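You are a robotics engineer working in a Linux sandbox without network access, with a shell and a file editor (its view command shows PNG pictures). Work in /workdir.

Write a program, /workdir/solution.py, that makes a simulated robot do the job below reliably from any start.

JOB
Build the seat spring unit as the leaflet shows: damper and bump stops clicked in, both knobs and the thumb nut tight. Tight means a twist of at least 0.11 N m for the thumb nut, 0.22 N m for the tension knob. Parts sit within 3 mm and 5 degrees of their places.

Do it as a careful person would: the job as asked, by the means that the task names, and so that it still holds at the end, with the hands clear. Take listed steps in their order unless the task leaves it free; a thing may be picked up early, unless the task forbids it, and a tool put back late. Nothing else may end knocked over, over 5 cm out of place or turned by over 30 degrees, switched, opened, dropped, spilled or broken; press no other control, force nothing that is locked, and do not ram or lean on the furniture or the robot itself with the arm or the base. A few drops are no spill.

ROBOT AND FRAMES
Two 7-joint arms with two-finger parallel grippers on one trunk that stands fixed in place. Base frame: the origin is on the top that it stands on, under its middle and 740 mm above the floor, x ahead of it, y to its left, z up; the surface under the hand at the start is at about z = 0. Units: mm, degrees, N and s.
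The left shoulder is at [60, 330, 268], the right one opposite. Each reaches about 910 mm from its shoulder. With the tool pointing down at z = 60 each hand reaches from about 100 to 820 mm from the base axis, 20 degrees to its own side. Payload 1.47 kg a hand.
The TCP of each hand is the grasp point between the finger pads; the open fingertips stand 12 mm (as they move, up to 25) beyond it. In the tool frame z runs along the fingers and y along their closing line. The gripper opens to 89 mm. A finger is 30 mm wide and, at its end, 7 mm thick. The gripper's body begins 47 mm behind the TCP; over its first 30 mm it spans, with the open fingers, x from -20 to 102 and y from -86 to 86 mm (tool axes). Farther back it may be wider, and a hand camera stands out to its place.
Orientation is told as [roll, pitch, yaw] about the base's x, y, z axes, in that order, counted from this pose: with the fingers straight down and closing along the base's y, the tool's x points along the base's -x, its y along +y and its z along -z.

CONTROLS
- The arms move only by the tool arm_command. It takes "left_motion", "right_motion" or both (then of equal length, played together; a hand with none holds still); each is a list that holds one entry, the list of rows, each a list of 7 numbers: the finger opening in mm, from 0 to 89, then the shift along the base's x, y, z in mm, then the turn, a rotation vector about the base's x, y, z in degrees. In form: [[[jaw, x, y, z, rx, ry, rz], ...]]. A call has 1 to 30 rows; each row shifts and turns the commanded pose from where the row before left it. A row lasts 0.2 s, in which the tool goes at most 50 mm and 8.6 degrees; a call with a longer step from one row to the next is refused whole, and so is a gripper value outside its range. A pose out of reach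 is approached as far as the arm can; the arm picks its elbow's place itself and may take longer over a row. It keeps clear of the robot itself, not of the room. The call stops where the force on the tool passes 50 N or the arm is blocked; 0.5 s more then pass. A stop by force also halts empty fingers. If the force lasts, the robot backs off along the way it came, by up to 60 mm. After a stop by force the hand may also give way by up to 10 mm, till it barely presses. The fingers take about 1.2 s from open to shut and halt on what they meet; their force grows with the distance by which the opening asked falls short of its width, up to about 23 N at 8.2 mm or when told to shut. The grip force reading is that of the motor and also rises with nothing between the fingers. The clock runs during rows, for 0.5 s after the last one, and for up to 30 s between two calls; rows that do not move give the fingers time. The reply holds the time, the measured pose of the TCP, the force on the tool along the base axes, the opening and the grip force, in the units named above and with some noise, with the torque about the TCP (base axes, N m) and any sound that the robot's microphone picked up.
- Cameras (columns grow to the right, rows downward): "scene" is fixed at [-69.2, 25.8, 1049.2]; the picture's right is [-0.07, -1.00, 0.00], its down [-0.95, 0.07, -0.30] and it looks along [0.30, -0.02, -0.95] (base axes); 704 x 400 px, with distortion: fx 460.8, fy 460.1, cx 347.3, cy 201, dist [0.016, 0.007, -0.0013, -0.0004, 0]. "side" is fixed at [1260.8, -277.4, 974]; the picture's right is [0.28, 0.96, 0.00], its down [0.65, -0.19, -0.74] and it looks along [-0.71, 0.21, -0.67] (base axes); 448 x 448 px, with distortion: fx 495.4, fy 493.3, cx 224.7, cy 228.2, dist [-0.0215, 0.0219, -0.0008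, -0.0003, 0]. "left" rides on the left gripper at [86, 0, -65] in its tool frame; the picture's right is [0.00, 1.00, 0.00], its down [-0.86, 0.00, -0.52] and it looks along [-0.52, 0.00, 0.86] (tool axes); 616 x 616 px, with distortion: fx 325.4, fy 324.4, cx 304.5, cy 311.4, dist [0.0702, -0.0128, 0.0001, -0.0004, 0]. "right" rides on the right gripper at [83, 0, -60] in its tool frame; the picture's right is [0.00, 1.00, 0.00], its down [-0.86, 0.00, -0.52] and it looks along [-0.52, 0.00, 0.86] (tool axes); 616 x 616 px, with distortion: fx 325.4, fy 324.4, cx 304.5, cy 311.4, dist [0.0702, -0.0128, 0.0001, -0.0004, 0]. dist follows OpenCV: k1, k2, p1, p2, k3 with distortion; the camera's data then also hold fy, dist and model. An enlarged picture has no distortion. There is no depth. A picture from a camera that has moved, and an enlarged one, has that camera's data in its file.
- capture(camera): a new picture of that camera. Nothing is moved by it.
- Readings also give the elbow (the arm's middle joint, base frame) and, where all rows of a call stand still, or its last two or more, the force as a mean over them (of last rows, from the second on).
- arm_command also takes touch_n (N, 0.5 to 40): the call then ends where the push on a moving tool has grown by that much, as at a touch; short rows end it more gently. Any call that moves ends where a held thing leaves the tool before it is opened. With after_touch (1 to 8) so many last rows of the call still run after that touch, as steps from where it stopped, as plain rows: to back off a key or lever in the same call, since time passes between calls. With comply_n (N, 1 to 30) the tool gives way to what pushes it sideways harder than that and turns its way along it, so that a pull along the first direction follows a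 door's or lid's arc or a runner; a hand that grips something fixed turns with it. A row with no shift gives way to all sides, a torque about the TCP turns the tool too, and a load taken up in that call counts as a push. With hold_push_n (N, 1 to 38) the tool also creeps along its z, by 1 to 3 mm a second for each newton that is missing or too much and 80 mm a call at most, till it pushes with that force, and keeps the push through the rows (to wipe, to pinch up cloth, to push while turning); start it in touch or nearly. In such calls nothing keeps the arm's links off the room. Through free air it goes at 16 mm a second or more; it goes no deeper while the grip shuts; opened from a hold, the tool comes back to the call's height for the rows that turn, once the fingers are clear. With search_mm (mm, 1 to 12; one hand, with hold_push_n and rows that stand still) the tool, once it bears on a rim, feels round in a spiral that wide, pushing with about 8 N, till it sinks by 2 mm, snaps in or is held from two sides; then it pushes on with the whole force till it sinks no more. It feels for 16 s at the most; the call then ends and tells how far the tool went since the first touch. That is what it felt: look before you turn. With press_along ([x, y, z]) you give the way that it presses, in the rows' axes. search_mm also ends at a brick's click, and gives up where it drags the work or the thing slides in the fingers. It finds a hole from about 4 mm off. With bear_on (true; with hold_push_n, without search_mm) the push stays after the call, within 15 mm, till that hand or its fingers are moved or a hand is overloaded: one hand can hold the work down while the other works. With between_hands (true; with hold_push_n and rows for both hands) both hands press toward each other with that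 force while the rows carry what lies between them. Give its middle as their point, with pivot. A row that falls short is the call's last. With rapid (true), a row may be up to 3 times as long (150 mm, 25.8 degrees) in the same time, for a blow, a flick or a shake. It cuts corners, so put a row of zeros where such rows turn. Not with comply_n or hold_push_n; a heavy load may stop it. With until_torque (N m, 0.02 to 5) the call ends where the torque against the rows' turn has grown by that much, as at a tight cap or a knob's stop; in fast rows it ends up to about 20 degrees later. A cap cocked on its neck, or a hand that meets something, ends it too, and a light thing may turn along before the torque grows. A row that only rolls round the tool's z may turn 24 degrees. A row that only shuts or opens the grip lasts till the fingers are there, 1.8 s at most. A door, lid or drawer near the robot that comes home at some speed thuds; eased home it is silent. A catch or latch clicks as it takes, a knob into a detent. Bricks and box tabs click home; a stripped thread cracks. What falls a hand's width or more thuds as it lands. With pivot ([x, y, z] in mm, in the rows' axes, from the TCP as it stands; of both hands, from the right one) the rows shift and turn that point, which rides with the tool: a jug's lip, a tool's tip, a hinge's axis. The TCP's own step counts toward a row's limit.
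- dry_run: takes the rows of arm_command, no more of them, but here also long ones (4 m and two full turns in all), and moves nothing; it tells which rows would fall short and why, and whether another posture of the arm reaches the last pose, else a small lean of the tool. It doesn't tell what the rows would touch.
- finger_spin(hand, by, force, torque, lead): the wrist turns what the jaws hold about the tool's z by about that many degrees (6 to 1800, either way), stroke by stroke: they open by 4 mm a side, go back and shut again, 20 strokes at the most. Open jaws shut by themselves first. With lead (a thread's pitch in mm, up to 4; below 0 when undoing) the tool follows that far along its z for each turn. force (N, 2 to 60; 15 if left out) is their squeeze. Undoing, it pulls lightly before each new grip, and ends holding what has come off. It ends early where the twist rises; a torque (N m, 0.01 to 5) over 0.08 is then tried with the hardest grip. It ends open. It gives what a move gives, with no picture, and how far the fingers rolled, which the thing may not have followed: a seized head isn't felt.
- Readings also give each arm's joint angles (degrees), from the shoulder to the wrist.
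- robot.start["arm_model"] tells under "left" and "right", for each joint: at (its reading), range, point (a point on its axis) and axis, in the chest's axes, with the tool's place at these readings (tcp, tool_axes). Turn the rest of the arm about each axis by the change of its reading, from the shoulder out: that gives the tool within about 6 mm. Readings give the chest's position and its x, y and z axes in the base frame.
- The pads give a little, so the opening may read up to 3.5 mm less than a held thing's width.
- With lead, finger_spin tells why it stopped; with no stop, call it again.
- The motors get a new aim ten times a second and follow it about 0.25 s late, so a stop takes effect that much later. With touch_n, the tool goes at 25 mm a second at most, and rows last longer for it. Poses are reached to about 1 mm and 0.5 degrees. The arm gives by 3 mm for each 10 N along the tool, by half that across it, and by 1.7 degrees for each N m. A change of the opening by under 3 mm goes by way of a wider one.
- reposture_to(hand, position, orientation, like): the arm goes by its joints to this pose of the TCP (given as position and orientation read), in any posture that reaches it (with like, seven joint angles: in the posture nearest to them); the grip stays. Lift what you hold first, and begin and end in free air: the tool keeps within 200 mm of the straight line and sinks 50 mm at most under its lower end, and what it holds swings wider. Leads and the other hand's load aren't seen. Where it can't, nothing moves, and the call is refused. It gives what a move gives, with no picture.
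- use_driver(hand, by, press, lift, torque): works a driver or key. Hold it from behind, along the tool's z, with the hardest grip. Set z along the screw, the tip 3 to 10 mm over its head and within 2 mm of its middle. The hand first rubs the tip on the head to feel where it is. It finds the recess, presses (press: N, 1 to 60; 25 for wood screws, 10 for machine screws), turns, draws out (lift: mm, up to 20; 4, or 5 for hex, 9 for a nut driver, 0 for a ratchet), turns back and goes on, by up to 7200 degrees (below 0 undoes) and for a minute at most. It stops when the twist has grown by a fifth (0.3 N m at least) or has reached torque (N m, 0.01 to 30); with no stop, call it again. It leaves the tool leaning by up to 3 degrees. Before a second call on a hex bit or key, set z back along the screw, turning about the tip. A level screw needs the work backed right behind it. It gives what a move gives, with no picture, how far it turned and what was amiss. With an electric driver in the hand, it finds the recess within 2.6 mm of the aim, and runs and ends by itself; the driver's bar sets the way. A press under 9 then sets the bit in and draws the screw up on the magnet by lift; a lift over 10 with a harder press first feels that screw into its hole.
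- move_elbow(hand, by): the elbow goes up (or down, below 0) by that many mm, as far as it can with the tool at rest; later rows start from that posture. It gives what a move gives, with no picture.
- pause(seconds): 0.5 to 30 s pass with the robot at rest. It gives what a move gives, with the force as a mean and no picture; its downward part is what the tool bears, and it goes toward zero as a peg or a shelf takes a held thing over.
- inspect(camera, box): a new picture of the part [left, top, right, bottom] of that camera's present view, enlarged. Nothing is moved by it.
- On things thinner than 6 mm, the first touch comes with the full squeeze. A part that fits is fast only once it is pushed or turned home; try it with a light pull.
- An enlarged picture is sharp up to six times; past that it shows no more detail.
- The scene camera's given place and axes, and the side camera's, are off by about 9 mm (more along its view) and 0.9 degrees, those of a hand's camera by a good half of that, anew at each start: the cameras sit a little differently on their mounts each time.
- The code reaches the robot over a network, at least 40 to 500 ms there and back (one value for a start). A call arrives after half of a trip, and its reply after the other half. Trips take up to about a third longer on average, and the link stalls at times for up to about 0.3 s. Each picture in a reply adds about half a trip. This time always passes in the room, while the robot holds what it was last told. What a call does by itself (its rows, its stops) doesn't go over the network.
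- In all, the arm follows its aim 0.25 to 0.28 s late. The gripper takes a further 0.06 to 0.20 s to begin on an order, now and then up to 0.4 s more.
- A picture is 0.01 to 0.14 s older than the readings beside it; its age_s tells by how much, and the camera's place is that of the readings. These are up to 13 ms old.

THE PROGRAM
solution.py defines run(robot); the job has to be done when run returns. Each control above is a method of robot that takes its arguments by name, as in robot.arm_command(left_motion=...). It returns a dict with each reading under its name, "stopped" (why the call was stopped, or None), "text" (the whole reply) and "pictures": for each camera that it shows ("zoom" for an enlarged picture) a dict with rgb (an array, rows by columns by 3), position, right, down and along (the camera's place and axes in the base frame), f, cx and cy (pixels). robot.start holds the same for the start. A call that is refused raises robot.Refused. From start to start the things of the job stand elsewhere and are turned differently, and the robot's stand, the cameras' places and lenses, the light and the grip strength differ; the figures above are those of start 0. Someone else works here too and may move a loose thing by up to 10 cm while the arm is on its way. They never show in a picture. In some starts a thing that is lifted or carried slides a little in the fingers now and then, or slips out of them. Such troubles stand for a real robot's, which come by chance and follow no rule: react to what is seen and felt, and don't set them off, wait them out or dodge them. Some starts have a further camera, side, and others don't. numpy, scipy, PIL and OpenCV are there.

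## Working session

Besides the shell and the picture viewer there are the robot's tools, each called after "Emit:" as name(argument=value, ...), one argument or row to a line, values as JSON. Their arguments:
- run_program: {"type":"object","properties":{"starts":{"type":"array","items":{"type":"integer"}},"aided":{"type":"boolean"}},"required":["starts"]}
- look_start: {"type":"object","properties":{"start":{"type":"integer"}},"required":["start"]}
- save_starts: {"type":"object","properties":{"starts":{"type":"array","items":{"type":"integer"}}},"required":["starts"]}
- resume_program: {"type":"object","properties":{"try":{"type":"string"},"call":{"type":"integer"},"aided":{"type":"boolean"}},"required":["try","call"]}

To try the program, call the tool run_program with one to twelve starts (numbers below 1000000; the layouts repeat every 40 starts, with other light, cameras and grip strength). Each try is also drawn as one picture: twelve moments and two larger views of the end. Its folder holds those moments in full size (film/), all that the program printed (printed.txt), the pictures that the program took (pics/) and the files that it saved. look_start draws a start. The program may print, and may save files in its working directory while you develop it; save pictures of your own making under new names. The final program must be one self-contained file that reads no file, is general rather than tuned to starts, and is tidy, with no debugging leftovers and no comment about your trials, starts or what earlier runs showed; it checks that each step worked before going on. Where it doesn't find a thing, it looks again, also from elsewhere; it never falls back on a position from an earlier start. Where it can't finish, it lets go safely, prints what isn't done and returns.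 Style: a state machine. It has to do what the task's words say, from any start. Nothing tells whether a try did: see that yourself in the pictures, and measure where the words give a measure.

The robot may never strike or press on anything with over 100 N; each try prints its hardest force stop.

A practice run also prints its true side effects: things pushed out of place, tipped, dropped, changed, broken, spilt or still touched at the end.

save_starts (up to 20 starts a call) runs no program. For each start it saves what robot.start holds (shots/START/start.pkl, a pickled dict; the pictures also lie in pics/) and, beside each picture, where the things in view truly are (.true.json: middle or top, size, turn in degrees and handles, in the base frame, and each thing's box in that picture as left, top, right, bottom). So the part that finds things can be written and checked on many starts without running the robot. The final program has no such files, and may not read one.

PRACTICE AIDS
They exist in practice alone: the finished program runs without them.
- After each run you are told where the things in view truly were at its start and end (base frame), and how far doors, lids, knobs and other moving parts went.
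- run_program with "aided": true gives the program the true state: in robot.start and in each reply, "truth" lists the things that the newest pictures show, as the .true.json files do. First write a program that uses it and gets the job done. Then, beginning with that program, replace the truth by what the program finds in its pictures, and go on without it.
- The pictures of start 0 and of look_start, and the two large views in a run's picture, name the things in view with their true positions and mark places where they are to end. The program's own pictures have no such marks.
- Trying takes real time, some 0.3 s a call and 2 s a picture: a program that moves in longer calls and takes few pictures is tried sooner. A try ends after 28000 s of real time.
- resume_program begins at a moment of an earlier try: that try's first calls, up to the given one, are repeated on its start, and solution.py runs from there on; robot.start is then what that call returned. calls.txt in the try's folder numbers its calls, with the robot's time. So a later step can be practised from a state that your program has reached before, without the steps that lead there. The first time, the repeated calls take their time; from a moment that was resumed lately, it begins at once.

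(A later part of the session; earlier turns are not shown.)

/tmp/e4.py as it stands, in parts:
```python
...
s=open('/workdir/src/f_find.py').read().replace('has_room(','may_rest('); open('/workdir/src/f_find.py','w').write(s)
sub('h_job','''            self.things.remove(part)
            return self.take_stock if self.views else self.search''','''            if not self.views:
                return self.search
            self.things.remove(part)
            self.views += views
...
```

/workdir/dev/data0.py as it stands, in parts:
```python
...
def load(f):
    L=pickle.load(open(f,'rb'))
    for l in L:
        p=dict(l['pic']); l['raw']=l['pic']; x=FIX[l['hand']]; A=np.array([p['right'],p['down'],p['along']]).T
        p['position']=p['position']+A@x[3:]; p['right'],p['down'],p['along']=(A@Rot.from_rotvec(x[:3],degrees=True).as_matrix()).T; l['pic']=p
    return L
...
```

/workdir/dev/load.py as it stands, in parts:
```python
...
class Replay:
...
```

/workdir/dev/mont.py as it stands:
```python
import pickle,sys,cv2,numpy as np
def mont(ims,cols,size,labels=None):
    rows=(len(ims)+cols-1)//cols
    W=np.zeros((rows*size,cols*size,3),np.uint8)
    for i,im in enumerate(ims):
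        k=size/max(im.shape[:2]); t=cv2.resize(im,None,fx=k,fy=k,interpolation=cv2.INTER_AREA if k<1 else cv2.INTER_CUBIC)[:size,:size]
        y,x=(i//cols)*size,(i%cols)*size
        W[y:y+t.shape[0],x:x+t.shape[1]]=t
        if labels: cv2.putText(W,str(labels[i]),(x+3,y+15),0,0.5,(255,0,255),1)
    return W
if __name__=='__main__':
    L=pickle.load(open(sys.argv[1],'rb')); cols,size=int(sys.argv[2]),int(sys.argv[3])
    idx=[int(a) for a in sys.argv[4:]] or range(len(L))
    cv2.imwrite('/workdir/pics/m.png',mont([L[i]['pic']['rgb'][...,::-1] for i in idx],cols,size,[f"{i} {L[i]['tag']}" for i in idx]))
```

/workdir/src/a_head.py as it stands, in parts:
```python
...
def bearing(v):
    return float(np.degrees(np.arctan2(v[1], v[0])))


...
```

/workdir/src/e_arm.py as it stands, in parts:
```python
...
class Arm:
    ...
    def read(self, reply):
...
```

```bash
cd /workdir; head -c 29000 src/h_job.py
```

```text
# ---------------------------------------------------------------- the job

PATIENCE = 40  # how many attempts one part gets


class Job:
    """The state machine. Each state is a method that gives the next state, or None at the end."""

    def __init__(self, robot):
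        self.things = [Thing("clamp", CLAMP, pose()), Thing("pole", POLE, pose())]
        self.arms = [Arm(robot, name, self.things) for name in HANDS]
        self.arms[0].other, self.arms[1].other = self.arms[::-1]
        self.base = self.part = self.plan = self.goal = None
        self.views, self.blanks, self.trail, self.attempts = [], [], None, 0

    def run(self):
        state = self.survey
        while state:
            try:
                state = state()
            except Trouble as trouble:
                note("TROUBLE", state.__name__, str(trouble)[:150])
                print(f"{state.__name__}: {trouble}")
                self.attempts += 1
                if self.plan and not isinstance(trouble, Slipped):
                    self.plan.arm.poor_holds.append(self.plan.pinch.hold)
                state = self.recover if self.base and self.attempts < PATIENCE else self.finish

    # What is known

    def parts(self, kind):
        return [thing for thing in self.things if thing.kind is kind]

    def open_seats(self, kind):
        return [seat for seat in kind.seats if not any(part.home and part.seat == seat for part in self.parts(kind))]

    def others(self, thing):
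        return [other for other in self.things if other is not thing]

    def height_over_seat(self):
        return self.part.pose[2, 3] - self.goal[2, 3]

    def best_viewpoint(self, point, distance, screens):
        """The arm that sees the point best from about this far, and its pose and posture for that; or None."""
        found = [(arm, *viewpoint) for arm in self.arms for viewpoint in [arm.viewpoint(point, distance, screens)] if viewpoint]
        return min(found, key=lambda entry: entry[3] + entry[0].parked)[:3] if found else None

    def close_up(self, arm, part, margin=40):
        return arm.look() if part.kind is BRACKET else arm.look(part.middle, 2 * part.shape.radius + margin)

    def two_sides(self, part):
        """Close views of a part from two sides, as far as they can be had."""
        core, screens = apply(part.pose, part.kind.core), self.others(part)
        viewpoint = self.best_viewpoint(core, 300 if part.kind is BRACKET else 250, screens)
        if not viewpoint:
            return []
        arm, tool, joints = viewpoint
        arm.grip(WIDE)
        arm.swing(tool, joints)
        views = [self.close_up(arm, part, 90)]
        viewpoint = arm.viewpoint(core, 250, screens, bearing(-tool[:, 0]) + 120)
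        if viewpoint:
            arm.swing(*viewpoint[:2])
            views.append(self.close_up(arm, part, 90))
        return views

    # States: getting to know the table

    def survey(self):
        for arm in self.arms:
            arm.lift(max(0, 380 - arm.pose[2, 3]))
        for azimuths in ((-45, -10), (25, 60)):
            for arm, azimuth in itertools.product(self.arms, azimuths):
                arm.swing(arm.around(azimuth, 470, 390, 15))
                self.views.append(arm.look())
            place = find_base(self.views)
            if place is not None:
                break
        else:
            raise Trouble("the base is nowhere to be seen")
        for arm in self.arms:
            place, _ = calibrate(arm, [view for view in self.views if view.arm is arm], place)
        self.base = Thing("base", BASE, place)
        self.things.append(self.base)
        self.spot_leaflet()
        return self.calibrate_cameras

    def spot_leaflet(self):
        place = find_leaflet(self.views, self.base.pose)
        if place is not None:
            self.things[:] = [thing for thing in self.things if thing.shape is not LEAFLET] + [Thing("leaflet", LEAFLET, place)]
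        note("leaflet", None if place is None else (apply(place, 96.5 * X), bearing(place[:, 0])))

    def calibrate_cameras(self):
        for arm in self.arms[::-1]:
            for yaw, along in zip((45, 135, 225, 315), 2 * POSTS):
                point = apply(self.base.pose, [along, 0, 30])
                viewpoint = arm.viewpoint(point, 290, self.others(self.base), bearing(self.base.pose[:, 0]) + yaw)
                if viewpoint:
                    arm.swing(*viewpoint[:2])
                    self.views.append(arm.look())
            self.base.pose, support = calibrate(arm, [view for view in self.views if view.arm is arm], self.base.pose)
            note("calibrated", arm.name, round(support, 2), self.base.pose[:3, 3], bearing(self.base.pose[:, 0]))
        self.spot_leaflet()
        return self.take_stock

    def take_stock(self):
        """Looks round, first where a lost part has been, until all the parts are found."""
        passes = [] if self.trail is None else [(self.trail, 140, 0.65), (self.trail, 320, 0.55)]
        for centres, reach, least in passes + [(self.base.middle[None], 480, 0.4), (self.base.middle[None], 750, 0.15)]:
            self.scan(centres, reach)
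            self.forget_moved()
            self.spot_things(least)
            missing = [kind.name for kind in LEAFLET_ORDER if len(self.parts(kind)) < len(kind.seats)]
            note("missing", missing, len(self.views))
            if not missing:
                break
        return self.choose

    def forget_moved(self):
        """Forgets the loose things that the views do not show where they were."""
        for thing in [thing for thing in self.things if thing.name in FURNITURE or thing.kind and thing.seat is None]:
            colour, others = thing.kind.colour if thing.kind else FURNITURE[thing.name][1], self.others(thing)
            views = [view for view in showing(self.views, np.r_[thing.middle[:2], thing.top], others) if view.worth(thing.middle) > 0.5]
            if views and overlap(views, thing.shape, thing.pose, colour, others) < 0.2:
                note("forgot", thing.name, thing.middle)
                self.things[:] = others

    def scan(self, centres, reach):
        """Takes views of what has not yet been seen well of the table, so far round the centres."""
        points = np.c_[GRID[::25, ::25].reshape(-1, 2), np.full(GRID[::25, ::25, 0].size, 30)]
        if self.trail is not None:
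            nooks = list(itertools.product((-150, -100, -50, 0, 50, 100, 150), (-62, -38, 38, 62), (25,)))
            points = np.r_[points, apply(self.base.pose, nooks)]
        points = points[(np.linalg.norm((points[:, None] - centres)[..., :2], axis=2).min(1) < reach) & (points[:, 0] > 20)]
        points = points[clearance(self.things, points[:, None], np.zeros(1)) > 10]
        while True:
            for view in self.views:
                points = points[~(view.sees(points, self.things) & (view.worth(points) > 0.5))]
            points = points[np.array([not off_table(self.views, point, self.things) for point in points], bool)]
            if not len(points):
                return
            near = np.linalg.norm(points - points[:, None], axis=2) < 200
            group = points[near[near.sum(1).argmax()]]
            aim = min(group, key=lambda point: np.linalg.norm(point - group.mean(0)))
            viewpoint = self.best_viewpoint(aim, 360, self.things)
            points = points[np.linalg.norm(points - aim, axis=1) > (60 if viewpoint else 110)]
            if viewpoint:
                arm, tool, joints = viewpoint
                arm.swing(tool, joints)
                self.views.append(arm.look())

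    def spot_things(self, least):
        for item in ("rack", BRACKET, "rest", SPRING, CUP, DAMPER, BUFFER, KNOB, STOP, NUT, BUSH):
            found = []
            if item not in FURNITURE:
                count = len(item.seats) - len(self.parts(item))
                blanks = [place for kind, place in self.blanks if kind is item]
                found = find_parts(self.views, item, count, self.things, blanks, least, self.trail is not None) if count else []
            elif all(thing.name != item for thing in self.things):
                found = [thing for thing in [find_furniture(self.views, item, *FURNITURE[item], self.things)] if thing]
            for thing in found:
                note("found" if self.part is None else "again", thing.name, thing.middle, round(thing.tilt), round(getattr(thing, "score", 0), 2))
            self.things += found

    def look_over(self):
        """Finds out how a part lies, from two sides."""
        part = self.part
        core, views = apply(part.pose, part.kind.core), self.two_sides(part)
        if part.kind is BRACKET:
            place, score = examine_bracket(views, part.pose, self.others(part))
        else:
            place, score = examine(views, part.kind, core, self.others(part), True)
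        if score < (0.55 if self.attempts < PATIENCE / 2 else 0.4):
            note("look_over failed", score)
            self.blanks.append((part.kind, core))
            if not self.views:
                return self.search
            self.things.remove(part)
            self.views += views
            return self.take_stock
        note("look_over", part.name, apply(place, part.shape.middle), round(angle_between(place[:3, 2], Z)), round(bearing(place[:3, 2])), score)
        part.pose, part.sure = place, True
        return self.choose

    def search(self):
        """Forgets where the part was, and all the old views."""
        if self.part:
            first = (self.plan.pick.tool if self.plan else self.part.pose)[:3, 3]
            self.trail = np.linspace(first, self.part.middle, 6)
            self.things[:] = self.others(self.part)
        self.views, self.plan, self.part = [], None, None
        self.attempts += 1
        for arm in self.arms:
            arm.grip(WIDE)
        return self.take_stock if self.attempts < PATIENCE else self.finish

    # States: one part

    def choose(self):
        """Picks the next part in the leaflet's order, and the way to handle it."""
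        kind = next((kind for kind in LEAFLET_ORDER if self.open_seats(kind)), None)
        parts = [part for part in self.parts(kind) if not part.home] if kind else []
        self.plan = self.part = None
        self.attempts += 1
        if not kind or self.attempts > PATIENCE:
            return self.finish
        if not parts:
            print(f"a {kind.name} is missing")
            self.trail, self.blanks = self.base.middle[None], []
            self.attempts += 8
            return self.search
        begun = [part for part in parts if part.seat is not None]
        doubtful = [part for part in parts if not part.sure]
        if begun:
            plans = [(plan_regrip(self.arms, begun[0]), begun[0])]
        elif doubtful:
            self.part = doubtful[0]
            return self.look_over
        else:
            plans = [(make_plan(self.arms, part, self.base, self.open_seats(kind)), part) for part in parts]
        plans = [pair for pair in plans if pair[0]]
        if not plans:
            print(f"no way to take the {kind.name}")
            self.part = parts[0]
            self.attempts += 8
            return self.search
        self.plan, self.part = min(plans, key=lambda pair: pair[0].cost + 4 * (pair[0].seat is None))
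        self.part.pose, self.views = self.plan.pick.tool @ self.plan.pinch.before, []
        self.goal = self.plan.place.tool @ self.plan.pinch.hold
        note("plan", kind.name, self.plan.arm.name, self.plan.seat, round(self.plan.cost, 1), "lean", round(angle_between(self.plan.pinch.hold[:3, 2], -Z)), "drop", self.plan.place.drop)
        return self.approach

    def approach(self):
        """Hovers over the part and makes sure that it is still there."""
        plan, part, arm = self.plan, self.part, self.plan.arm
        arm.grip(plan.pinch.width + GAP)
        hover = shifted(plan.pick.tool, plan.pick.rise * Z)
        arm.swing(hover, plan.pick.joints)
        if part.seat is not None:
            return self.pick
        view, things = self.close_up(arm, part), self.others(part)
        spread = [4, 4, 0, 0, 0, 10 * (part.tilt > 10 or part.kind in (KNOB, BRACKET))]
        if part.kind is BRACKET and part.pose[2, 3] > 1:
            spread = [3, 3, 2, 3, 3, 2]
        place, score = judged([view], part.kind, slid(view, part.shape, part.pose, things, 10)[0], things, spread)
        note("seen", place[:3, 3], place[:3, 3] - part.pose[:3, 3], round(angle_between(place[:3, 2], Z)), round(score, 2))
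        if score < 0.5:
            return self.search
        part.pose = place
        plan.pick = pick_station(arm, part, plan.pinch, place[None])
        return self.pick if plan.pick else self.choose

    def pick(self):
        plan, part, arm = self.plan, self.part, self.plan.arm
        arm.glide(shifted(plan.pick.tool, min(plan.pick.rise, 55) * Z))
        if arm.glide(plan.pick.tool, touch_n=6):
            arm.aim = plan.pick.tool
            arm.settle((1, 1, 1))
        elif arm.pose[2, 3] > plan.pick.tool[2, 3] + plan.pinch.slack:
            raise Trouble(f"the fingers met something on the way to the {part.name}")
        if part.seat is not None and part.kind in THREADS:
            return self.tighten
        arm.grip(0)
        note("gripped", arm.width, arm.force)
        if abs(arm.width - plan.pinch.width + 1) > 3.5:
            raise Trouble(f"the fingers did not close on the {part.name} as they should")
        miss = apply(inverse(arm.pose), plan.pick.tool[:3, 3])
        arm.load, arm.hold, arm.sounds = part, shifted(plan.pinch.hold, miss * [1, 0, 1]), ""
        part.pose = arm.pose @ arm.hold
        if part.seat is not None:
            part.seat = None
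            return self.insert
        if not arm.lift(plan.pick.rise):
            raise Trouble(f"the {part.name} is stuck")
        return self.carry

    def carry(self):
        """Takes the part to just above its place, and measures there how it sits in the fingers."""
        plan, part, arm = self.plan, self.part, self.plan.arm
        arm.swing(shifted(plan.place.tool, plan.place.rise * Z), plan.place.joints)
        self.goal = plan.place.tool @ plan.pinch.hold
        view = self.close_up(arm, part, 40)
        hold, support = find_hold(view, part.kind, arm.hold, [])
        note("held", (hold - arm.hold)[:3, 3], turn_between(arm.hold, hold), round(support, 2), arm.width)
        if support > 0.4:
            arm.hold, part.pose = hold, arm.pose @ hold
        if np.linalg.norm(turn_between(arm.hold, plan.pinch.hold)) > 8:
            return self.adapt
        return self.set_down if plan.seat is None else self.line_up

    def adapt(self):
        """Finds a new way to the seat, or else to the table, for the part as it now sits in the fingers."""
        plan, part, arm = self.plan, self.part, self.plan.arm
        pinch = Pinch(arm.hold, plan.pinch.width, 0)
        place = plan.seat is not None and seat_station(arm, part, pinch, on_seat(part.kind, self.base, plan.seat))
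        if not place:
            plan.seat, place = None, table_station(arm, part, pinch, [arm])
        note("adapt", plan.seat, place and place.cost)
        self.attempts += 1
        if not place or self.attempts > PATIENCE:
            return self.finish
        plan.pinch, plan.place = pinch, place
        return self.carry

    def set_down(self):
        arm = self.plan.arm
        arm.glide(shifted(self.goal, 12 * Z) @ inverse(arm.hold))
        arm.lift(-13, 2, touch_n=3)
        self.part.pose = shifted(arm.pose @ arm.hold, -self.height_over_seat() * Z)
        self.part.sure = False
        self.let_go()
        return self.choose

    def let_go(self):
        plan, arm = self.plan, self.plan.arm
        arm.load = None
        arm.grip(plan.pinch.width + GAP)
        arm.lift(plan.place.tool[2, 3] + plan.place.rise - arm.pose[2, 3])

    def line_up(self):
        """Brings the part to just above its hole, post or rod."""
        plan, part, arm = self.plan, self.part, self.plan.arm
        place = refit_base(arm.look(), self.base.pose, assembly(self.things), self.things)
        change = place @ inverse(self.base.pose)
        note("base", place[:3, 3] - self.base.pose[:3, 3], turn_between(self.base.pose, place)[2].round(2))
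        if abs(place - self.base.pose).max() > 4 or abs(turn_between(self.base.pose, place)[2]) > 2:
            for thing in assembly(self.things):
                thing.pose = change @ thing.pose
            return self.adapt
        self.goal = change @ self.goal
        if not arm.glide(shifted(self.goal, (part.kind.entry + 6 - self.goal[2, 3]) * Z) @ inverse(arm.hold)):
            raise Trouble(f"the {part.name} met something")
        arm.settle()
        note("over", (part.pose - self.goal)[:3, 3], turn_between(self.goal, part.pose))
        return self.insert

    def lower(self, end):
        """Lowers the part till it is so high over its seat or gets no further; tells whether it got there."""
        arm = self.plan.arm
        for _ in range(5):
            before = self.height_over_seat()
            arm.lift(end - before - 1, 3 if before - end < 45 else 40, touch_n=9)
            note("down", (part_ := self.part.pose - self.goal)[:3, 3], arm.force, bool(arm.stopped), arm.sounds)
            if self.height_over_seat() < end + 1:
                return True
            if before - self.height_over_seat() < 0.7:
                break
        return False

    def insert(self):
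        """Lowers the part into or over its counterpart, feeling for the way in where it bears on the rim."""
        plan, part, arm = self.plan, self.part, self.plan.arm
        kind = part.kind
        end = THREADS[kind][2] if kind in THREADS else plan.place.drop
        if not self.lower(end) and "snap" not in arm.sounds and not (kind in CLICKING and part.pose[2, 3] < kind.entry - 4):
            if self.height_over_seat() > end + 2.5:
                arm.play(arm.still(2), hold_push_n=10, search_mm=4, press_along=[0, 0, -1])
                arm.aim = arm.pose
                note("searched", (part.pose - self.goal)[:3, 3], arm.force, arm.stopped, arm.sounds)
                self.lower(end)
        if part.pose[2, 3] > kind.entry - 2.5:
            raise Trouble(f"the {part.name} does not go in")
        return self.click if kind in CLICKING else self.release

    def click(self):
        """Pushes the part home; where no click is heard, a light pull tells whether it is fast."""
        arm = self.plan.arm
        if "snap" not in arm.sounds:
            arm.lift(-self.height_over_seat() - 7, 2, touch_n=18)
            note("pushed", (self.part.pose - self.goal)[:3, 3], arm.force, bool(arm.stopped), arm.sounds)
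        if "snap" not in arm.sounds:
            arm.lift(-16, 1, touch_n=float(np.clip(28 - arm.force[2], 4, 28)))
            note("pushed", (self.part.pose - self.goal)[:3, 3], arm.force, bool(arm.stopped), arm.sounds)
        self.part.fast = "snap" in arm.sounds or not arm.lift(4, 1, touch_n=4)
        if not self.part.fast:
            print(f"the {self.part.name} has not clicked in")
            arm.poor_holds.append(self.plan.pinch.hold)
            arm.lift(-4, 1, touch_n=4)
        return self.release

    def release(self):
        self.let_go()
        self.part.seat = self.plan.seat
        self.part.pose = shifted(self.goal, THREADS[self.part.kind][2] * Z) if self.part.kind in THREADS else self.goal
        return self.check

    def check(self):
        """Looks whether the part sits where it should; where that is not plain, from two more sides."""
        part, kind = self.part, self.part.kind
        views = [self.close_up(self.plan.arm, part)]
        place, score = examine_seated(views, part, self.others(part))
        note("check", place[:3, 3] - part.pose[:3, 3], round(score, 2))
        if 0.15 < score < 0.62:
            place, score = examine_seated(views + self.two_sides(part), part, self.others(part))
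            note("check again", place[:3, 3] - part.pose[:3, 3], round(score, 2))
        if score < 0.5:
            print(f"the {kind.name} is not in its place")
            return self.search
        rise = (place - part.pose)[2, 3]
        part.pose = shifted(place, (part.pose - place)[:3, 3] * [1, 1, abs(rise) < (4.5 if kind in (SPRING, KNOB) else 3)])
        part.home = part.pose[2, 3] < kind.height + 3 and (part.fast or kind not in (*CLICKING, *THREADS))
        if part.home:
            self.attempts, self.blanks = 0, []
            for arm in self.arms:
                arm.poor_holds.clear()
        return self.choose

    def tighten(self):
        """Screws the knob or the nut down until the twist shows that it is tight."""
        plan, part, arm = self.plan, self.part, self.plan.arm
        pitch, tight, _ = THREADS[part.kind]
        start = arm.pose[2, 3]
        for _ in range(6):
            arm.call("finger_spin", hand=arm.name, by=1800, torque=tight + 0.13, lead=pitch)
            note("spin", (arm.pose - plan.pick.tool)[:3, 3], arm.text.split("chest axes")[1][55:].replace("\n", " | "))
            if "stopped:" in arm.text:
                break
        part.fast = "rose to the torque" in arm.text
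        part.pose = shifted(part.pose, max(arm.pose[2, 3] - start, part.kind.height - part.pose[2, 3]) * Z)
        arm.aim, arm.jaw = arm.pose, arm.width
        self.let_go()
        part.pose = part.pose @ pose(turn=bearing((inverse(part.pose) @ arm.pose @ plan.pinch.hold)[:, 0]) * Z)
        return self.check

    # States: when something went wrong, and at the end

    def recover(self):
        """Backs the hand out; goes on with the part if it is still in the fingers, or else looks for it."""
        if not self.plan:
            return self.search
        plan, arm = self.plan, self.plan.arm
        arm.aim = arm.pose
        if not arm.load:
            arm.grip(min(max(arm.width, plan.pinch.width) + GAP, WIDE))
        if not arm.parked:
            hover = plan.place.tool[2, 3] + plan.place.rise if arm.load else 150
            arm.lift(max(hover - arm.pose[2, 3], 0))
        if arm.load and arm.distrust(plan.pinch.hold) > 8:
            plan.seat = None
            return self.adapt
        if arm.load:
            return self.carry
        if plan.seat is not None and np.linalg.norm((self.part.pose - self.goal)[:2, 3]) < 12:
            return self.release  # it may have fallen into its place
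        return self.search

    def finish(self):
        """Puts back what a hand still holds, takes the arms away and tells what is not done."""
        for arm in self.arms:
            try:
                if arm.load:
                    arm.swing(shifted(self.plan.pick.tool, self.plan.pick.rise * Z), self.plan.pick.joints)
                    arm.glide(self.plan.pick.tool, touch_n=4)
                    arm.load = None
                    arm.grip(self.plan.pinch.width + GAP)
                    arm.lift(self.plan.pick.rise)
                arm.park()
            except Trouble as trouble:
                print(trouble)
        for kind in LEAFLET_ORDER:
            if self.open_seats(kind):
                print(f"not done: {len(self.open_seats(kind))} x {kind.name}")


def run(robot):
    Job(robot).run()
```

```bash
cd /workdir; cat dev/d.sh dev/dbg.py dev/skip.py dev/inject.py dev/build.sh dev/ed.py dev/load.py; dev/d.sh 014_start13 170 | head -70
```

```text
#!/bin/bash
# d.sh RUN [pattern]: condensed notes
grep -v -E "found|^$" $(ls -d /workdir/runs/$1 | tail -1)/dbg.txt | sed -E 's/stopped in row ([0-9]+) \((left|right) hand\):/STOP/; s/the force on the tool changed by as much as was asked/touch/; s/; the commanded pose.*//; s/ +/ /g; s/\[ /[/g; s/ \]/]/g' | cut -c1-${2:-170}

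def note(*a):
    clock = next((r['clock'] for _, _, r in REC.log[::-1] if 'clock' in r), 0)
    with open('dbg.txt', 'a') as f:
        print(f"[{len(REC.log)-1} {clock:.0f}s]", *[round(float(x), 2) if isinstance(x, (float, np.floating)) else x for x in a], file=f)


SNAPS = []
def _snap(job, name):
    SNAPS.append(dict(call=len(REC.log) - 1, state=name, part=job.things.index(job.part) if job.part in job.things else None,
        things=[(t.name, t.pose.copy(), t.seat, t.home, t.sure, t.fast) for t in job.things], goal=job.goal, views=[v.call for v in job.views],
        arms=[(a.mount.copy(), np.array(a.white), a.hold, a.jaw, a.parked, a.load is not None) for a in job.arms]))
    if len(SNAPS) % 5 == 0 or name in ('finish', 'recover'): _pk.dump(SNAPS, open('snap.pkl', 'wb'))
def _wrap(name):
    f = getattr(Job, name)
    def g(self):
        _snap(self, name); return f(self)
    g.__name__ = name; setattr(Job, name, g)
for _n in 'take_stock look_over search choose approach pick carry adapt set_down line_up insert click release check tighten recover finish'.split(): _wrap(_n)
_vi = View.__init__
def _view_init(self, *a):
    _vi(self, *a); self.call = len(REC.log) - 1
View.__init__ = _view_init


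def _skip(self):
    self.part.fast = self.part.home = True; self.attempts = 0
    self.plan.arm.lift(self.plan.pick.rise)
    return self.choose
_skip.__name__ = 'tighten'
Job.tighten = _skip


import random as _rd
_hop, _DROPPED = Arm.hop, set()
_RNG = _rd.Random()
def _dropping_hop(self, tool, joints):
    name = self.load and self.load.name
    far = np.linalg.norm((tool - self.pose)[:2, 3]) if name else 0
    key = (name, sum(t.home for t in self.things))
    if far > 60 and key not in _DROPPED:
        _DROPPED.add(key)
        if _RNG.random() < DROP_CHANCE * (0.3 if name == 'bracket' else 1):
            share = _RNG.choice([_RNG.random(), _RNG.random(), 1.0])
            a, b = self.joints, joints
            at = lambda s: self.chain.forward((a + min(s, 1) * (b - a))[None])[0][0]
            _hop(self, at(share), a + share * (b - a))
            step = (at(share + min(70 / far, 0.4)) - at(share))[:3, 3] / 2
            load, self.load = self.load, None
            self.play([[float(self.jaw), *(step / 2).tolist(), 0, 0, 0], [float(self.width + 14), *step.tolist(), 0, 0, 0], [float(self.width + 14), *(step / 2).tolist(), 0, 0, 0]] + [[float(self.width + 14)] + [0] * 6] * 3)
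            self.aim, self.jaw = self.pose, self.width
            load.pose = self.pose @ self.hold
            note('INJECTED DROP', name, load.middle, round(share, 2))
            raise Slipped('dropped on purpose')
    _hop(self, tool, joints)
Arm.hop = _dropping_hop
DROP_CHANCE = 0.4
#!/bin/bash
# build.sh [extra dev files]: with arguments adds the recorder
cd /workdir
if [ $# = 0 ]; then cat src/*.py > solution.py; else cat src/*.py "$@" dev/rec.py > solution.py; fi
python -m py_compile solution.py
def sub(p,a,b):
    p='/workdir/src/'+p+'.py'; s=open(p).read(); assert s.count(a)==1,(p,s.count(a),a); open(p,'w').write(s.replace(a,b))
def cut(p,a,b,new):
    p='/workdir/src/'+p+'.py'; s=open(p).read(); i=s.index(a); j=s.index(b,i) if b else len(s); open(p,'w').write(s[:i]+new+s[j:])
import pickle,sys,time,glob,os
for f in sorted(glob.glob('/workdir/src/*.py')): exec(compile(open(f).read(),f,'exec'))
np.set_printoptions(precision=1,suppress=True,linewidth=200)
sys.path.insert(0,'/workdir/dev')
from mont import mont
TRUTH=pickle.load(open('/workdir/truth_all.pkl','rb'))
class Replay:
    class Refused(Exception): pass
    def __init__(s,d):
        if not os.path.isdir(d): d=sorted(glob.glob(f'/workdir/runs/{d}'))[-1]
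        s.d=d; s.log=pickle.load(open(d+'/log.pkl','rb')); s.i=0; s.layout=int(d.split('start')[-1].split('_')[0])%40
        files=sorted(glob.glob(d+'/pics/*.png'),key=lambda f:int(os.path.basename(f).split('_')[0])); s.files={}
        later=[f for f in files if not os.path.basename(f).startswith('000')]
        for i,(n,k,r) in enumerate(s.log):
            if i and 'pictures' in r and r['pictures']: s.files[i]=later.pop(0) if later else None
        s.start=s.log[0][2]
        for c,p in s.start['pictures'].items(): p['rgb']=np.zeros((616,616,3),np.uint8)
    def pic(s,i):
        (c,p),=s.log[i][2]['pictures'].items(); p=dict(p); p['rgb']=cv2.imread(s.files[i])[...,::-1]; return c,p
    def __getattr__(s,name):
        def f(**k):
            s.i+=1; n,kk,r=s.log[s.i]
            assert n==name,(s.i,n,name)
            if 'refused' in r: raise s.Refused(r['refused'])
            if s.i in s.files: c,p=s.pic(s.i); r=dict(r,pictures={c:p})
            return r
        return f
    def views(s,only=None):
        s.arms={h:Arm(s,h,[]) for h in HANDS}; V=[]
        for i,(n,k,r) in enumerate(s.log):
            if 'left_position' in r:
                for a in s.arms.values(): a.read(r)
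            if i in s.files and (only is None or i in only): v=View(s.pic(i)[1],s.arms[k['camera']]); v.i=i; V.append(v)
        return V
    def truth(s):
        T={}
        for n,k,r in s.log:
            for t in r.get('truth',[]): T[(t['name'],tuple(t['centre']))]=t
        return list(T.values())
def show(ims,cols,size,labels=None,name='m'): cv2.imwrite(f'/workdir/pics/{name}.png',mont([np.ascontiguousarray(i[...,::-1]) if i.ndim==3 else cv2.cvtColor(i,cv2.COLOR_GRAY2BGR) for i in ims],cols,size,labels))
def overlay(v,things,crop=False,size=600,gamma=.75):
    im=(255*(v.rgb/255.)**gamma).astype(np.uint8); P=np.vstack([np.zeros((0,2))]+[Outline(v,sh,pl).pixels for sh,pl in things]); lo=np.zeros(2,int)
    if crop and len(P): lo=np.maximum(P.min(0)-15,0).astype(int); hi=np.minimum(P.max(0)+15,v.size).astype(int); im=im[lo[1]:hi[1],lo[0]:hi[0]]
    k=size/max(im.shape[:2]); im=cv2.resize(im,None,fx=k,fy=k,interpolation=cv2.INTER_CUBIC)
    for p in (P-lo+.5)*k-.5: cv2.circle(im,(int(p[0]*16),int(p[1]*16)),10,(255,0,255),-1,cv2.LINE_AA,4)
    return im
def note(*a): pass
def restore(run,call,state=None):
    """Job as it was at the last snapshot at or before this call; J.view(i) gives the view of call i."""
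    R=Replay(run); S=[s for s in pickle.load(open(R.d+'/snap.pkl','rb')) if s['call']<=call and state in(None,s['state'])][-1]; J=Job(R)
    K={k.name:k for k in LEAFLET_ORDER}; SH=dict(base=BASE,leaflet=LEAFLET,rack=RACK,rest=REST); del J.things[4:]
    for n,p,seat,home,sure,fast in S['things'][4:]: J.things.append(Thing(n,K[n].shape if n in K else SH[n],p,K.get(n),seat,fast,home,sure))
    J.base=[t for t in J.things if t.name=='base'][0]; J.part=None if S['part'] is None else J.things[S['part']]; J.goal=S['goal']; J.R=R; J.S=S
    def at(i):
        r=[r for _,_,r in R.log[:i+1] if 'left_position' in r][-1]
        for a in J.arms: a.read(r); a.aim=a.pose; a.keep_out=a.outline()
    def view(i): at(i); return View(R.pic(i)[1],J.arms[HANDS.index(R.log[i][1]['camera'])])
    for a,(m,w,h,j,p,l) in zip(J.arms,S['arms']): a.mount,a.white,a.hold,a.jaw,a.parked=m,w,h,j,p
    J.view=view; J.views=[view(i) for i in S['views']]; at(S['call']); return J
[15 26s] leaflet (array([601.1, -52. , 0.]), -2.984320333088433)
[25 58s] calibrated right 0.88 [406.1 75.8 0.] 98.47
[37 83s] calibrated left 0.87 [405.9 75.9 0.] 98.53
[37 83s] leaflet (array([605. , -50.3, 0.]), -1.8915675071680835)
[61 147s] missing [] 18
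[61 147s] plan damper left 0 2.0 lean 0 drop 0
[66 186s] seen [439. -233.8 -0.] [0.3 0.4 -0.] 0 0.86
[69 193s] gripped 26.1 [-0.9 0.3 0.]
[73 199s] INJECTED DROP damper [457.6 -103.4 201.] 0.49
[73 199s] TROUBLE carry dropped on purpose
[80 208s] forgot thumb nut [403.7 -338.3 8.5]
[80 208s] missing ['thumb nut'] 2
[93 235s] missing [] 6
[100 246s] look_over damper [475.6 -209.9 13.] 90 -97 0.68
[108 267s] missing [] 3
[116 285s] look_over damper [475.6 -209.8 13.] 90 -96 0.68
[124 306s] missing [] 3
[132 325s] look_over damper [475.7 -209.7 13.] 90 -97 0.67
[140 346s] missing [] 3
[148 364s] look_over damper [476.9 -209.6 13.3] 90 -94 0.68
```

```bash
cd /workdir; dev/d.sh 014_start20 170 | head -120 | cut -c1-170
```

```text
[16 26s] leaflet (array([639.1, -55.5, 0.]), -0.7747230039586868)
[26 58s] calibrated right 0.86 [432.1 -59. 0.] 99.25
[38 83s] calibrated left 0.76 [431.9 -59.1 0.] 99.09
[38 83s] leaflet (array([637.6, -50. , 0.]), -0.0824957938867986)
[52 128s] missing [] 17
[52 128s] plan damper right 0 1.9 lean 0 drop 0
[55 163s] seen [472.6 -401.5 -0.] [-0.1 0.1 -0.] 0 0.85
[60 172s] gripped 25.1 [-0.1 -0.3 0.1]
[64 180s] INJECTED DROP damper [431.6 -59.3 217.9] 1.0
[64 180s] TROUBLE carry dropped on purpose
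[69 184s] check [0.2 -0.2 0.9] 0.95
[69 184s] plan damper right 0 1.9 lean 0 drop 0
[75 194s] gripped 25.3 [0. 0.7 0.]
[76 195s] down [-0.3 0. 0.] [0.5 -0.2 0.9] False 
[77 196s] pushed [-0.1 -0.1 -1.1] [-4.3 -2.6 9.] False snap
[80 200s] check [0.2 0.1 -0.] 0.94
[80 200s] plan bump stop left -48 2.9 lean 8 drop 0
[87 227s] seen [267.7 -332.2 -0.] [0.6 0.2 -0.] 0 0.85
[91 234s] gripped 23.7 [0.4 0.1 0.4]
[95 241s] INJECTED DROP bump stop [434.2 -121.2 214.8] 0.7
[95 241s] TROUBLE carry dropped on purpose
[105 256s] missing [] 3
[110 269s] look_over bump stop [434.1 -101.2 26.9] 80 84 0.61
[110 269s] plan bump stop right 48 6.0 lean 16 drop 0
[116 309s] seen [210.3 -440.9 -0.] [0.6 0.2 -0.] 0 0.81
[120 317s] gripped 23.3 [-0.2 0.4 0.5]
[126 324s] held [-0.3 0.2 -0.1] [-0.8 -0.2 0.2] 0.96 23.3
[127 324s] base support 0.87
[127 324s] base [-0.6 0.6 -0.] 0.32
[130 328s] over [-0.2 -0.1 14.6] [0.2 -0.1 0.2]
[131 330s] down [0.4 -0.8 4.6] [1.9 -3.7 -0.4] True 
[132 331s] down [0.3 -0.2 4.6] [1.5 -3.1 1.7] True 
[133 333s] searched [0.5 0.4 1.] [1. -0.8 0.3] STOP it sank and bears again, or is held from two sides
[134 334s] down [0.5 0.4 1.] [-1.6 -2.3 5.2] False snap
[137 338s] check [0.8 -0.3 -0.8] 0.89
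[137 338s] plan bump stop right None 17.0 lean 90 drop 0
[141 359s] seen [431.5 -124.3 23.] [-0. -0. 0.] 80 0.84
[146 367s] gripped 23.5 [-1.3 0.1 -0.2]
[152 378s] held [-0.3 -0.1 1.] [-0. -2. -0.1] 0.92 23.2
[161 392s] look_over bump stop [358.9 161. 12.] 90 150 0.77
[161 392s] plan bump stop right None 10.0 lean 60 drop 0
[164 406s] seen [378.3 149.3 12.] [-1. 0. -0.] 90 0.81
[167 413s] gripped 23.4 [0.4 0.4 0.4]
[172 419s] held [-0.6 -0.1 0.5] [0.1 -0.2 0.2] 0.96 23.4
[182 436s] look_over bump stop [360.5 159.6 23.5] 0 115 0.83
[182 436s] plan bump stop right -48 0.9 lean 0 drop 0
[185 444s] seen [360.6 159.9 -0.] [0.2 0.3 -0.] 0 0.91
[190 453s] gripped 23.1 [0.8 0.1 0.5]
[195 458s] held [-0.9 -0.2 -0.3] [0.4 -0.3 0.] 0.96 23.1
[196 458s] base support 0.91
[196 458s] base [0.5 0.5 -0.] 0.4
[197 460s] over [0.2 0.4 12.9] [-0.1 0.1 -0.3]
[198 462s] down [-0.5 -0.1 -0.1] [-2.6 -2.9 4.9] False snap
[201 465s] check [-0.1 0.1 -0.6] 0.77
[201 465s] plan spring cup left 100 3.8 lean 0 drop 48
[207 493s] seen [401.4 348.7 0.] [-0. 0.8 0.] 0 0.98
[210 499s] gripped 30.1 [-0.5 0.2 -0.4]
[214 507s] INJECTED DROP spring cup [416. 39.8 208.7] 1.0
[214 507s] TROUBLE carry dropped on purpose
[219 512s] check [-0.4 -0.3 0.8] 0.97
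[219 512s] plan spring cup right -100 5.1 lean 8 drop 42
[226 537s] seen [171.9 152.6 -0.] [0. -0.2 -0.] 0 0.97
[231 545s] gripped 30.1 [0.7 0.1 0.3]
[235 553s] INJECTED DROP spring cup [447.3 -158.8 206.9] 0.96
[235 553s] TROUBLE carry dropped on purpose
[240 558s] check [0.3 0.1 0.4] 0.0
[248 570s] missing [] 3
[252 586s] look_over failed 0.0
[252 586s] missing ['spring cup'] 5
[269 643s] missing ['spring cup'] 11
[288 707s] missing ['spring cup'] 15
[306 773s] again spring cup [456.1 -65.9 27.4] 133 0.36
[306 773s] missing [] 21
[311 811s] look_over failed 0.0
[311 811s] missing ['spring cup'] 23
[311 811s] missing ['spring cup'] 23
[311 811s] missing ['spring cup'] 23
[311 811s] again spring cup [493.7 -127.5 27.4] 133 0.24
[311 811s] missing [] 23
[316 848s] look_over failed 0.14
[316 848s] missing ['spring cup'] 25
[316 848s] missing ['spring cup'] 25
[316 848s] missing ['spring cup'] 25
[316 848s] again spring cup [508.8 -197. 15.4] 133 0.22
[316 848s] missing [] 25
[322 885s] look_over failed 0.29
[322 885s] missing ['spring cup'] 27
[322 885s] missing ['spring cup'] 27
[322 885s] again spring cup [510.6 -147.3 27.4] 133 0.43
[322 885s] missing [] 27
[326 920s] look_over failed -0.03
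[326 920s] missing ['spring cup'] 29
[326 920s] missing ['spring cup'] 29
[326 920s] missing ['spring cup'] 29
[326 920s] again spring cup [509.7 -149. 27.4] 133 0.3
[326 920s] missing [] 29
[331 958s] look_over failed 0.14
[331 958s] missing ['spring cup'] 31
[331 958s] missing ['spring cup'] 31
[331 958s] missing ['spring cup'] 31
[331 958s] again spring cup [507.1 -147.5 21.5] 0 0.3
[331 958s] missing [] 31
[337 995s] look_over failed 0.39
[337 995s] missing ['spring cup'] 33
[337 995s] missing ['spring cup'] 33
[337 995s] missing ['spring cup'] 33
[337 995s] again spring cup [491. -177.7 27.4] 133 0.31
[337 995s] missing [] 33
[341 1031s] look_over failed 0.0
[341 1031s] missing ['spring cup'] 35
[341 1031s] missing ['spring cup'] 35
[341 1031s] missing ['spring cup'] 35
[341 1031s] again spring cup [358.6 -248.2 15.4] 133 0.15
[341 1031s] missing [] 35
[346 1068s] look_over failed 0.0
[346 1068s] missing ['spring cup'] 37
[346 1068s] missing ['spring cup'] 37
[346 1068s] missing ['spring cup'] 37
[346 1068s] missing ['spring cup'] 37
[350 1090s] missing ['spring cup'] 2
```

```bash
cd /workdir; cat dev/rec.py dev/t_plan.py; ls shots/20 shots/20/pics; python - <<'E'
import cv2,numpy as np
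ims=[cv2.imread(f'shots/{n}/pics/000_scene.png') for n in (1,13,20,10)]
im=np.vstack([np.hstack(ims[:2]),np.hstack(ims[2:])]); cv2.imwrite('pics/m.png',im); print(im.shape)
E
```

```text
# ---- development recorder
import pickle as _pk, time as _tm, traceback as _tb
np.set_printoptions(precision=1, suppress=True, linewidth=200)
class _Rec:
    def __init__(s, robot):
        s._r, s.Refused, s.start, s.log = robot, robot.Refused, robot.start, []
        s._add('start', {}, robot.start)
    def _add(s, name, k, r):
        r = dict(r, real=_tm.time(), cpu=_tm.process_time())
        if 'pictures' in r: r['pictures'] = {c: {a: b for a, b in p.items() if a != 'rgb'} for c, p in r['pictures'].items()}
        s.log.append((name, k, r))
    def __getattr__(s, name):
        def f(**k):
            k0 = _tm.time()
            try: r = getattr(s._r, name)(**k)
            except s.Refused as e:
                s.log.append((name, k, {'refused': str(e)})); raise
            s._add(name, k, r); s.log[-1][2]['took'] = _tm.time() - k0
            if len(s.log) % 40 == 0: _pk.dump(s.log, open('log.pkl', 'wb'))
            return r
        return f
_run = run
def run(robot):
    global REC
    REC = rec = _Rec(robot); t = _tm.time()
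    try: _run(rec)
    except Exception as e: note(_tb.format_exc()[-900:]); print('CRASH', repr(e)[:100])
    finally:
        _pk.dump(rec.log, open('log.pkl', 'wb')); print('calls', len(rec.log), 'real', round(_tm.time() - t), 'cpu', round(_tm.process_time()), 'began', _tm.strftime('%H:%M:%S', _tm.gmtime(t)))
import sys; sys.path.insert(0,'dev')
from fake import *
TRUTH=pickle.load(open('/workdir/truth_all.pkl','rb'))
TN={'coil spring':'spring','seat bracket':'bracket'}; K={k.name:k for k in LEAFLET_ORDER}
import os
EXTRA=pickle.load(open('/workdir/extra.pkl','rb')) if os.path.exists('/workdir/extra.pkl') else {}
def scene(n):
    r=Fake(n); r.verbose=False; th=[Thing("clamp", CLAMP, pose()), Thing("pole", POLE, pose())]; arms=[Arm(r,h,th) for h in HANDS]; arms[0].other,arms[1].other=arms[::-1]
    for a in arms: a.joints=a.chain.solve(a.around(75,420,520)[None])[0][0]; a.pose=a.around(75,420,520); a.keep_out=a.outline()
    T=list(TRUTH[n]); T+=[t for t in EXTRA.get(n,[]) if t['name'] not in[x['name'] for x in T]]
    for t in T:
        nm=TN.get(t['name'],t['name']); c=np.array(t['centre'],float); P=level([c[0],c[1],t['yaw']])
        if nm=='spring unit base': base=Thing('base',BASE,P); th.append(base)
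        elif nm=='parts rack': th.append(Thing(nm,RACK,P))
        elif nm=='bracket rest': th.append(Thing(nm,REST,P))
        elif nm=='leaflet':
            v=unit(np.array([-P[1,0],P[0,0],0])); v*=np.sign(v@(c-base.pose[:3,3])); th.append(Thing(nm,LEAFLET,level([*(c-96.5*v)[:2],bearing(v)])@pose(turn=90*X)))
        elif nm=='bracket':
            top=t['foot_top_z'][1]; P=pose(c)@pose(turn=t['yaw']*Z)@pose(turn=(-t['tilt'] if t['tilt']>8 else 0)*X)@pose([0,0,-12]); P[2,3]+=max(0,-apply(P,BRACKET.shape.corners)[:,2].min()); th.append(Thing(nm,BRACKET.shape,P,BRACKET))
        else: th.append(Thing(nm,K[nm].shape,resting(K[nm],c,t['tilt'] if t['tilt']>20 else 0,t['yaw']),K[nm]))
    return arms,th,base
def desc(p): return f"{p.arm.name[0]} {p.cost:.1f}(t{angle_between(p.pinch.hold[:3,2],-Z):.0f}"+(f" d{p.place.drop}" if p.place.drop else "")+")"
if __name__=='__main__':
  for k in LEAFLET_ORDER*(len(sys.argv)<2): p=[q for g in families(k) for q in g]; print(k.name,len(p),[(round(angle_between(q.hold[:3,2],-Z)),round(float(q.cost),1),round(float(apply(inverse(q.hold),finger_tip(q.width)*Z)[2]),1)) for q in p[:4]])
  for n in map(int,sys.argv[1:]):
    arms,th,base=scene(n); t=time.time(); out=[]
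    for k in LEAFLET_ORDER:
        seats=list(k.seats)
        for part in [x for x in th if x.kind is k]:
            d=''
            for i in range(3):
                p=make_plan(arms,part,base,seats); d+=' '+(desc(p) if p else 'NONE')
                if not p or p.seat is not None: break
                part.pose=p.place.tool@p.pinch.hold; d+=' >'
            seat=p.seat if p and p.seat is not None else seats[0]; seats.remove(seat)
            if not p or p.cost>5.5 or '>' in d: out.append(k.name.split()[-1]+d)
            part.pose=base.pose@pose([seat,0,k.height]); part.seat=seat
            if k in THREADS:
                P=part.pose; part.pose=shifted(P,THREADS[k][2]*Z); p=plan_regrip(arms,part); part.pose=P
                if not p or p.cost>4: out.append('spin '+(desc(p) if p else 'NONE'))
    print(n,' | '.join(out),f'{time.time()-t:.0f}s',flush=True)
shots/20:
pics
start.pkl

shots/20/pics:
000_left.json
000_left.png
000_left.true.json
000_right.json
000_right.png
000_right.true.json
000_scene.json
000_scene.png
000_scene.true.json
000_side.json
000_side.png
000_side.true.json
(800, 1408, 3)
```

View /workdir/pics/m.png

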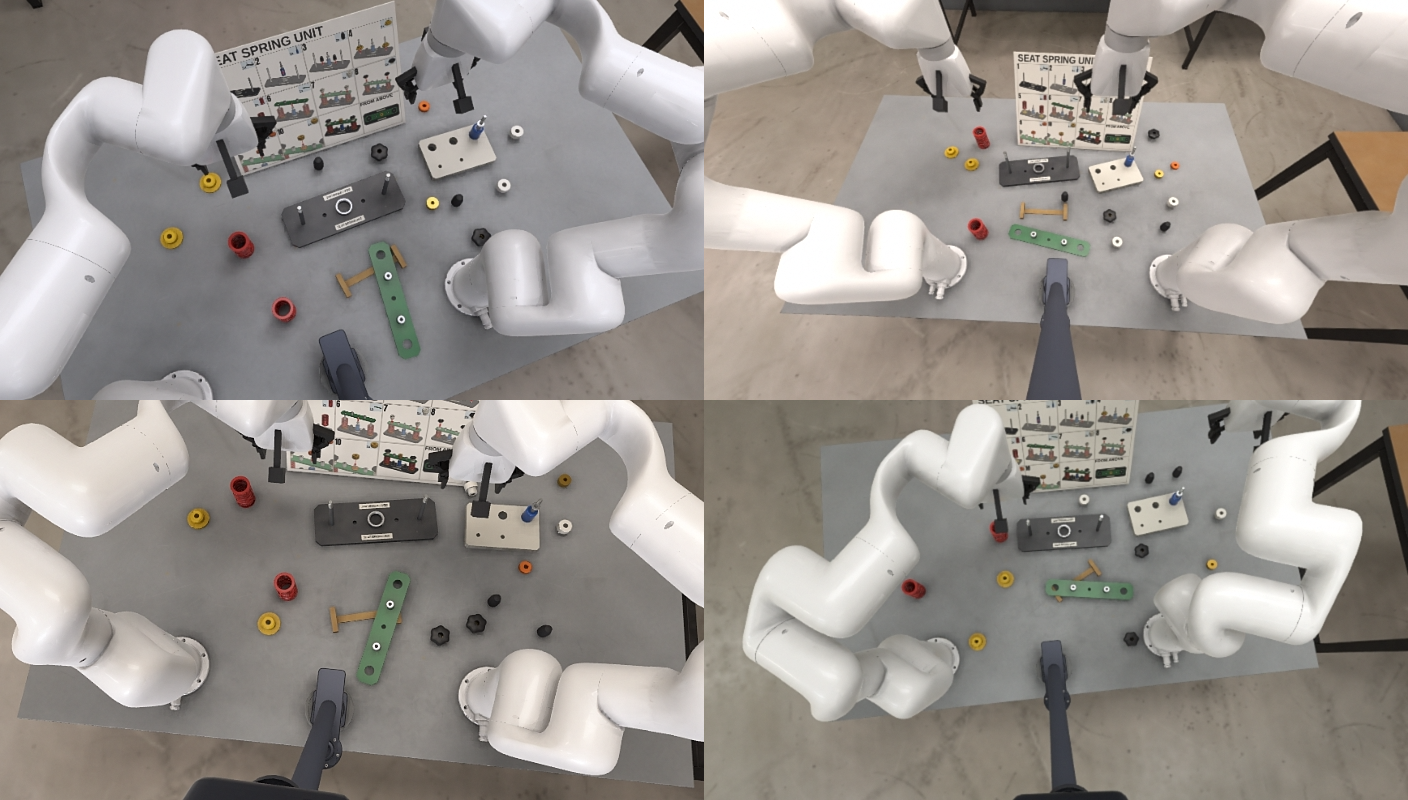

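```bash
cd /workdir; export OMP_NUM_THREADS=1; python - <<'E'
import pickle,numpy as np
T=pickle.load(open('truth_all.pkl','rb'))
r=[(round(t['centre'][0]),round(t['centre'][1]),n,t['name']) for n in T for t in T[n]]
print(sorted(r)[:14])
d=[(round(min(np.hypot(x-60,y-330),np.hypot(x-60,y+330))),x,y,n,nm) for x,y,n,nm in r]
print(sorted(d)[:10])
E
python - <<'E'
exec(open('/workdir/dev/load.py').read())
run='014_start13'
R=Replay(run)
S=[s for s in pickle.load(open(R.d+'/snap.pkl','rb')) if s['call']<=101 and s['state']=='choose'][-1]
for t in S['things']: print(t[0],t[1][:3,3],round(bearing(t[1][:,0])),t[1][:3,2])
E
```

```text
[(55, -151, 36, 'guide bush'), (57, -229, 10, 'tension knob'), (57, 427, 32, 'coil spring'), (63, -130, 35, 'guide bush'), (70, -112, 5, 'tension knob'), (70, 106, 15, 'spring cup'), (73, -217, 33, 'bump stop'), (74, -45, 4, 'bump stop'), (75, -233, 32, 'thumb nut'), (79, -65, 15, 'tension knob'), (83, -233, 17, 'guide bush'), (83, -70, 21, 'guide bush'), (89, -207, 6, 'guide bush'), (91, -137, 39, 'guide bush')]
[(97, 57, 427, 32, 'coil spring'), (98, 75, -233, 32, 'thumb nut'), (100, 83, -233, 17, 'guide bush'), (101, 57, -229, 10, 'tension knob'), (113, 154, -393, 1, 'tension knob'), (114, 73, -217, 33, 'bump stop'), (117, 170, -370, 23, 'rubber buffer'), (118, 176, -311, 35, 'bump stop'), (124, 99, 212, 10, 'spring cup'), (125, 152, 246, 6, 'coil spring')]
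clamp [0. 0. 0.] 0 [0. 0. 1.]
pole [0. 0. 0.] 0 [0. 0. 1.]
arm's foot [ 60.1 330.1   0. ] 0 [0. 0. 1.]
arm's foot [  59.9 -329.9    0. ] 0 [0. 0. 1.]
base [405.9  75.9   0. ] 99 [0. 0. 1.]
leaflet [508.6 -47.1   0. ] -2 [-0. -1.  0.]
rack [ 397.  -189.5    0. ] 108 [ 0. -0.  1.]
bracket [154.8  29.4   0. ] 78 [-0. -0.  1.]
rest [250.2  50.2   0. ] 90 [-0.  0.  1.]
spring [168.1 242.8   0. ] 0 [0. 0. 1.]
spring [519.  290.7  -0. ] 0 [-0. -0.  1.]
spring cup [425.  319.3  -0. ] 0 [0. 0. 1.]
spring cup [475.4 403.1   0. ] 0 [-0.  0.  1.]
rubber buffer [ 444.6 -401.5    0. ] 0 [-0. -0.  1.]
tension knob [ 238.3 -160.7    0. ] 64 [-0.  0.  1.]
tension knob [ 577.6 -341.4    0. ] 59 [-0.  0.  1.]
bump stop [ 206.6 -328.1    0. ] 0 [-0.  0.  1.]
bump stop [298.  -16.4  -0. ] 0 [ 0. -0.  1.]
guide bush [ 151.  -176.8    0. ] 0 [-0. -0.  1.]
guide bush [ 292.9 -365.9    0. ] 0 [0. 0. 1.]
damper [ 482.8 -155.4   13. ] 83 [-0.1 -1.  -0. ]
thumb nut [ 403.9 -338.6    0. ] 0 [-0.  0.  1.]
```

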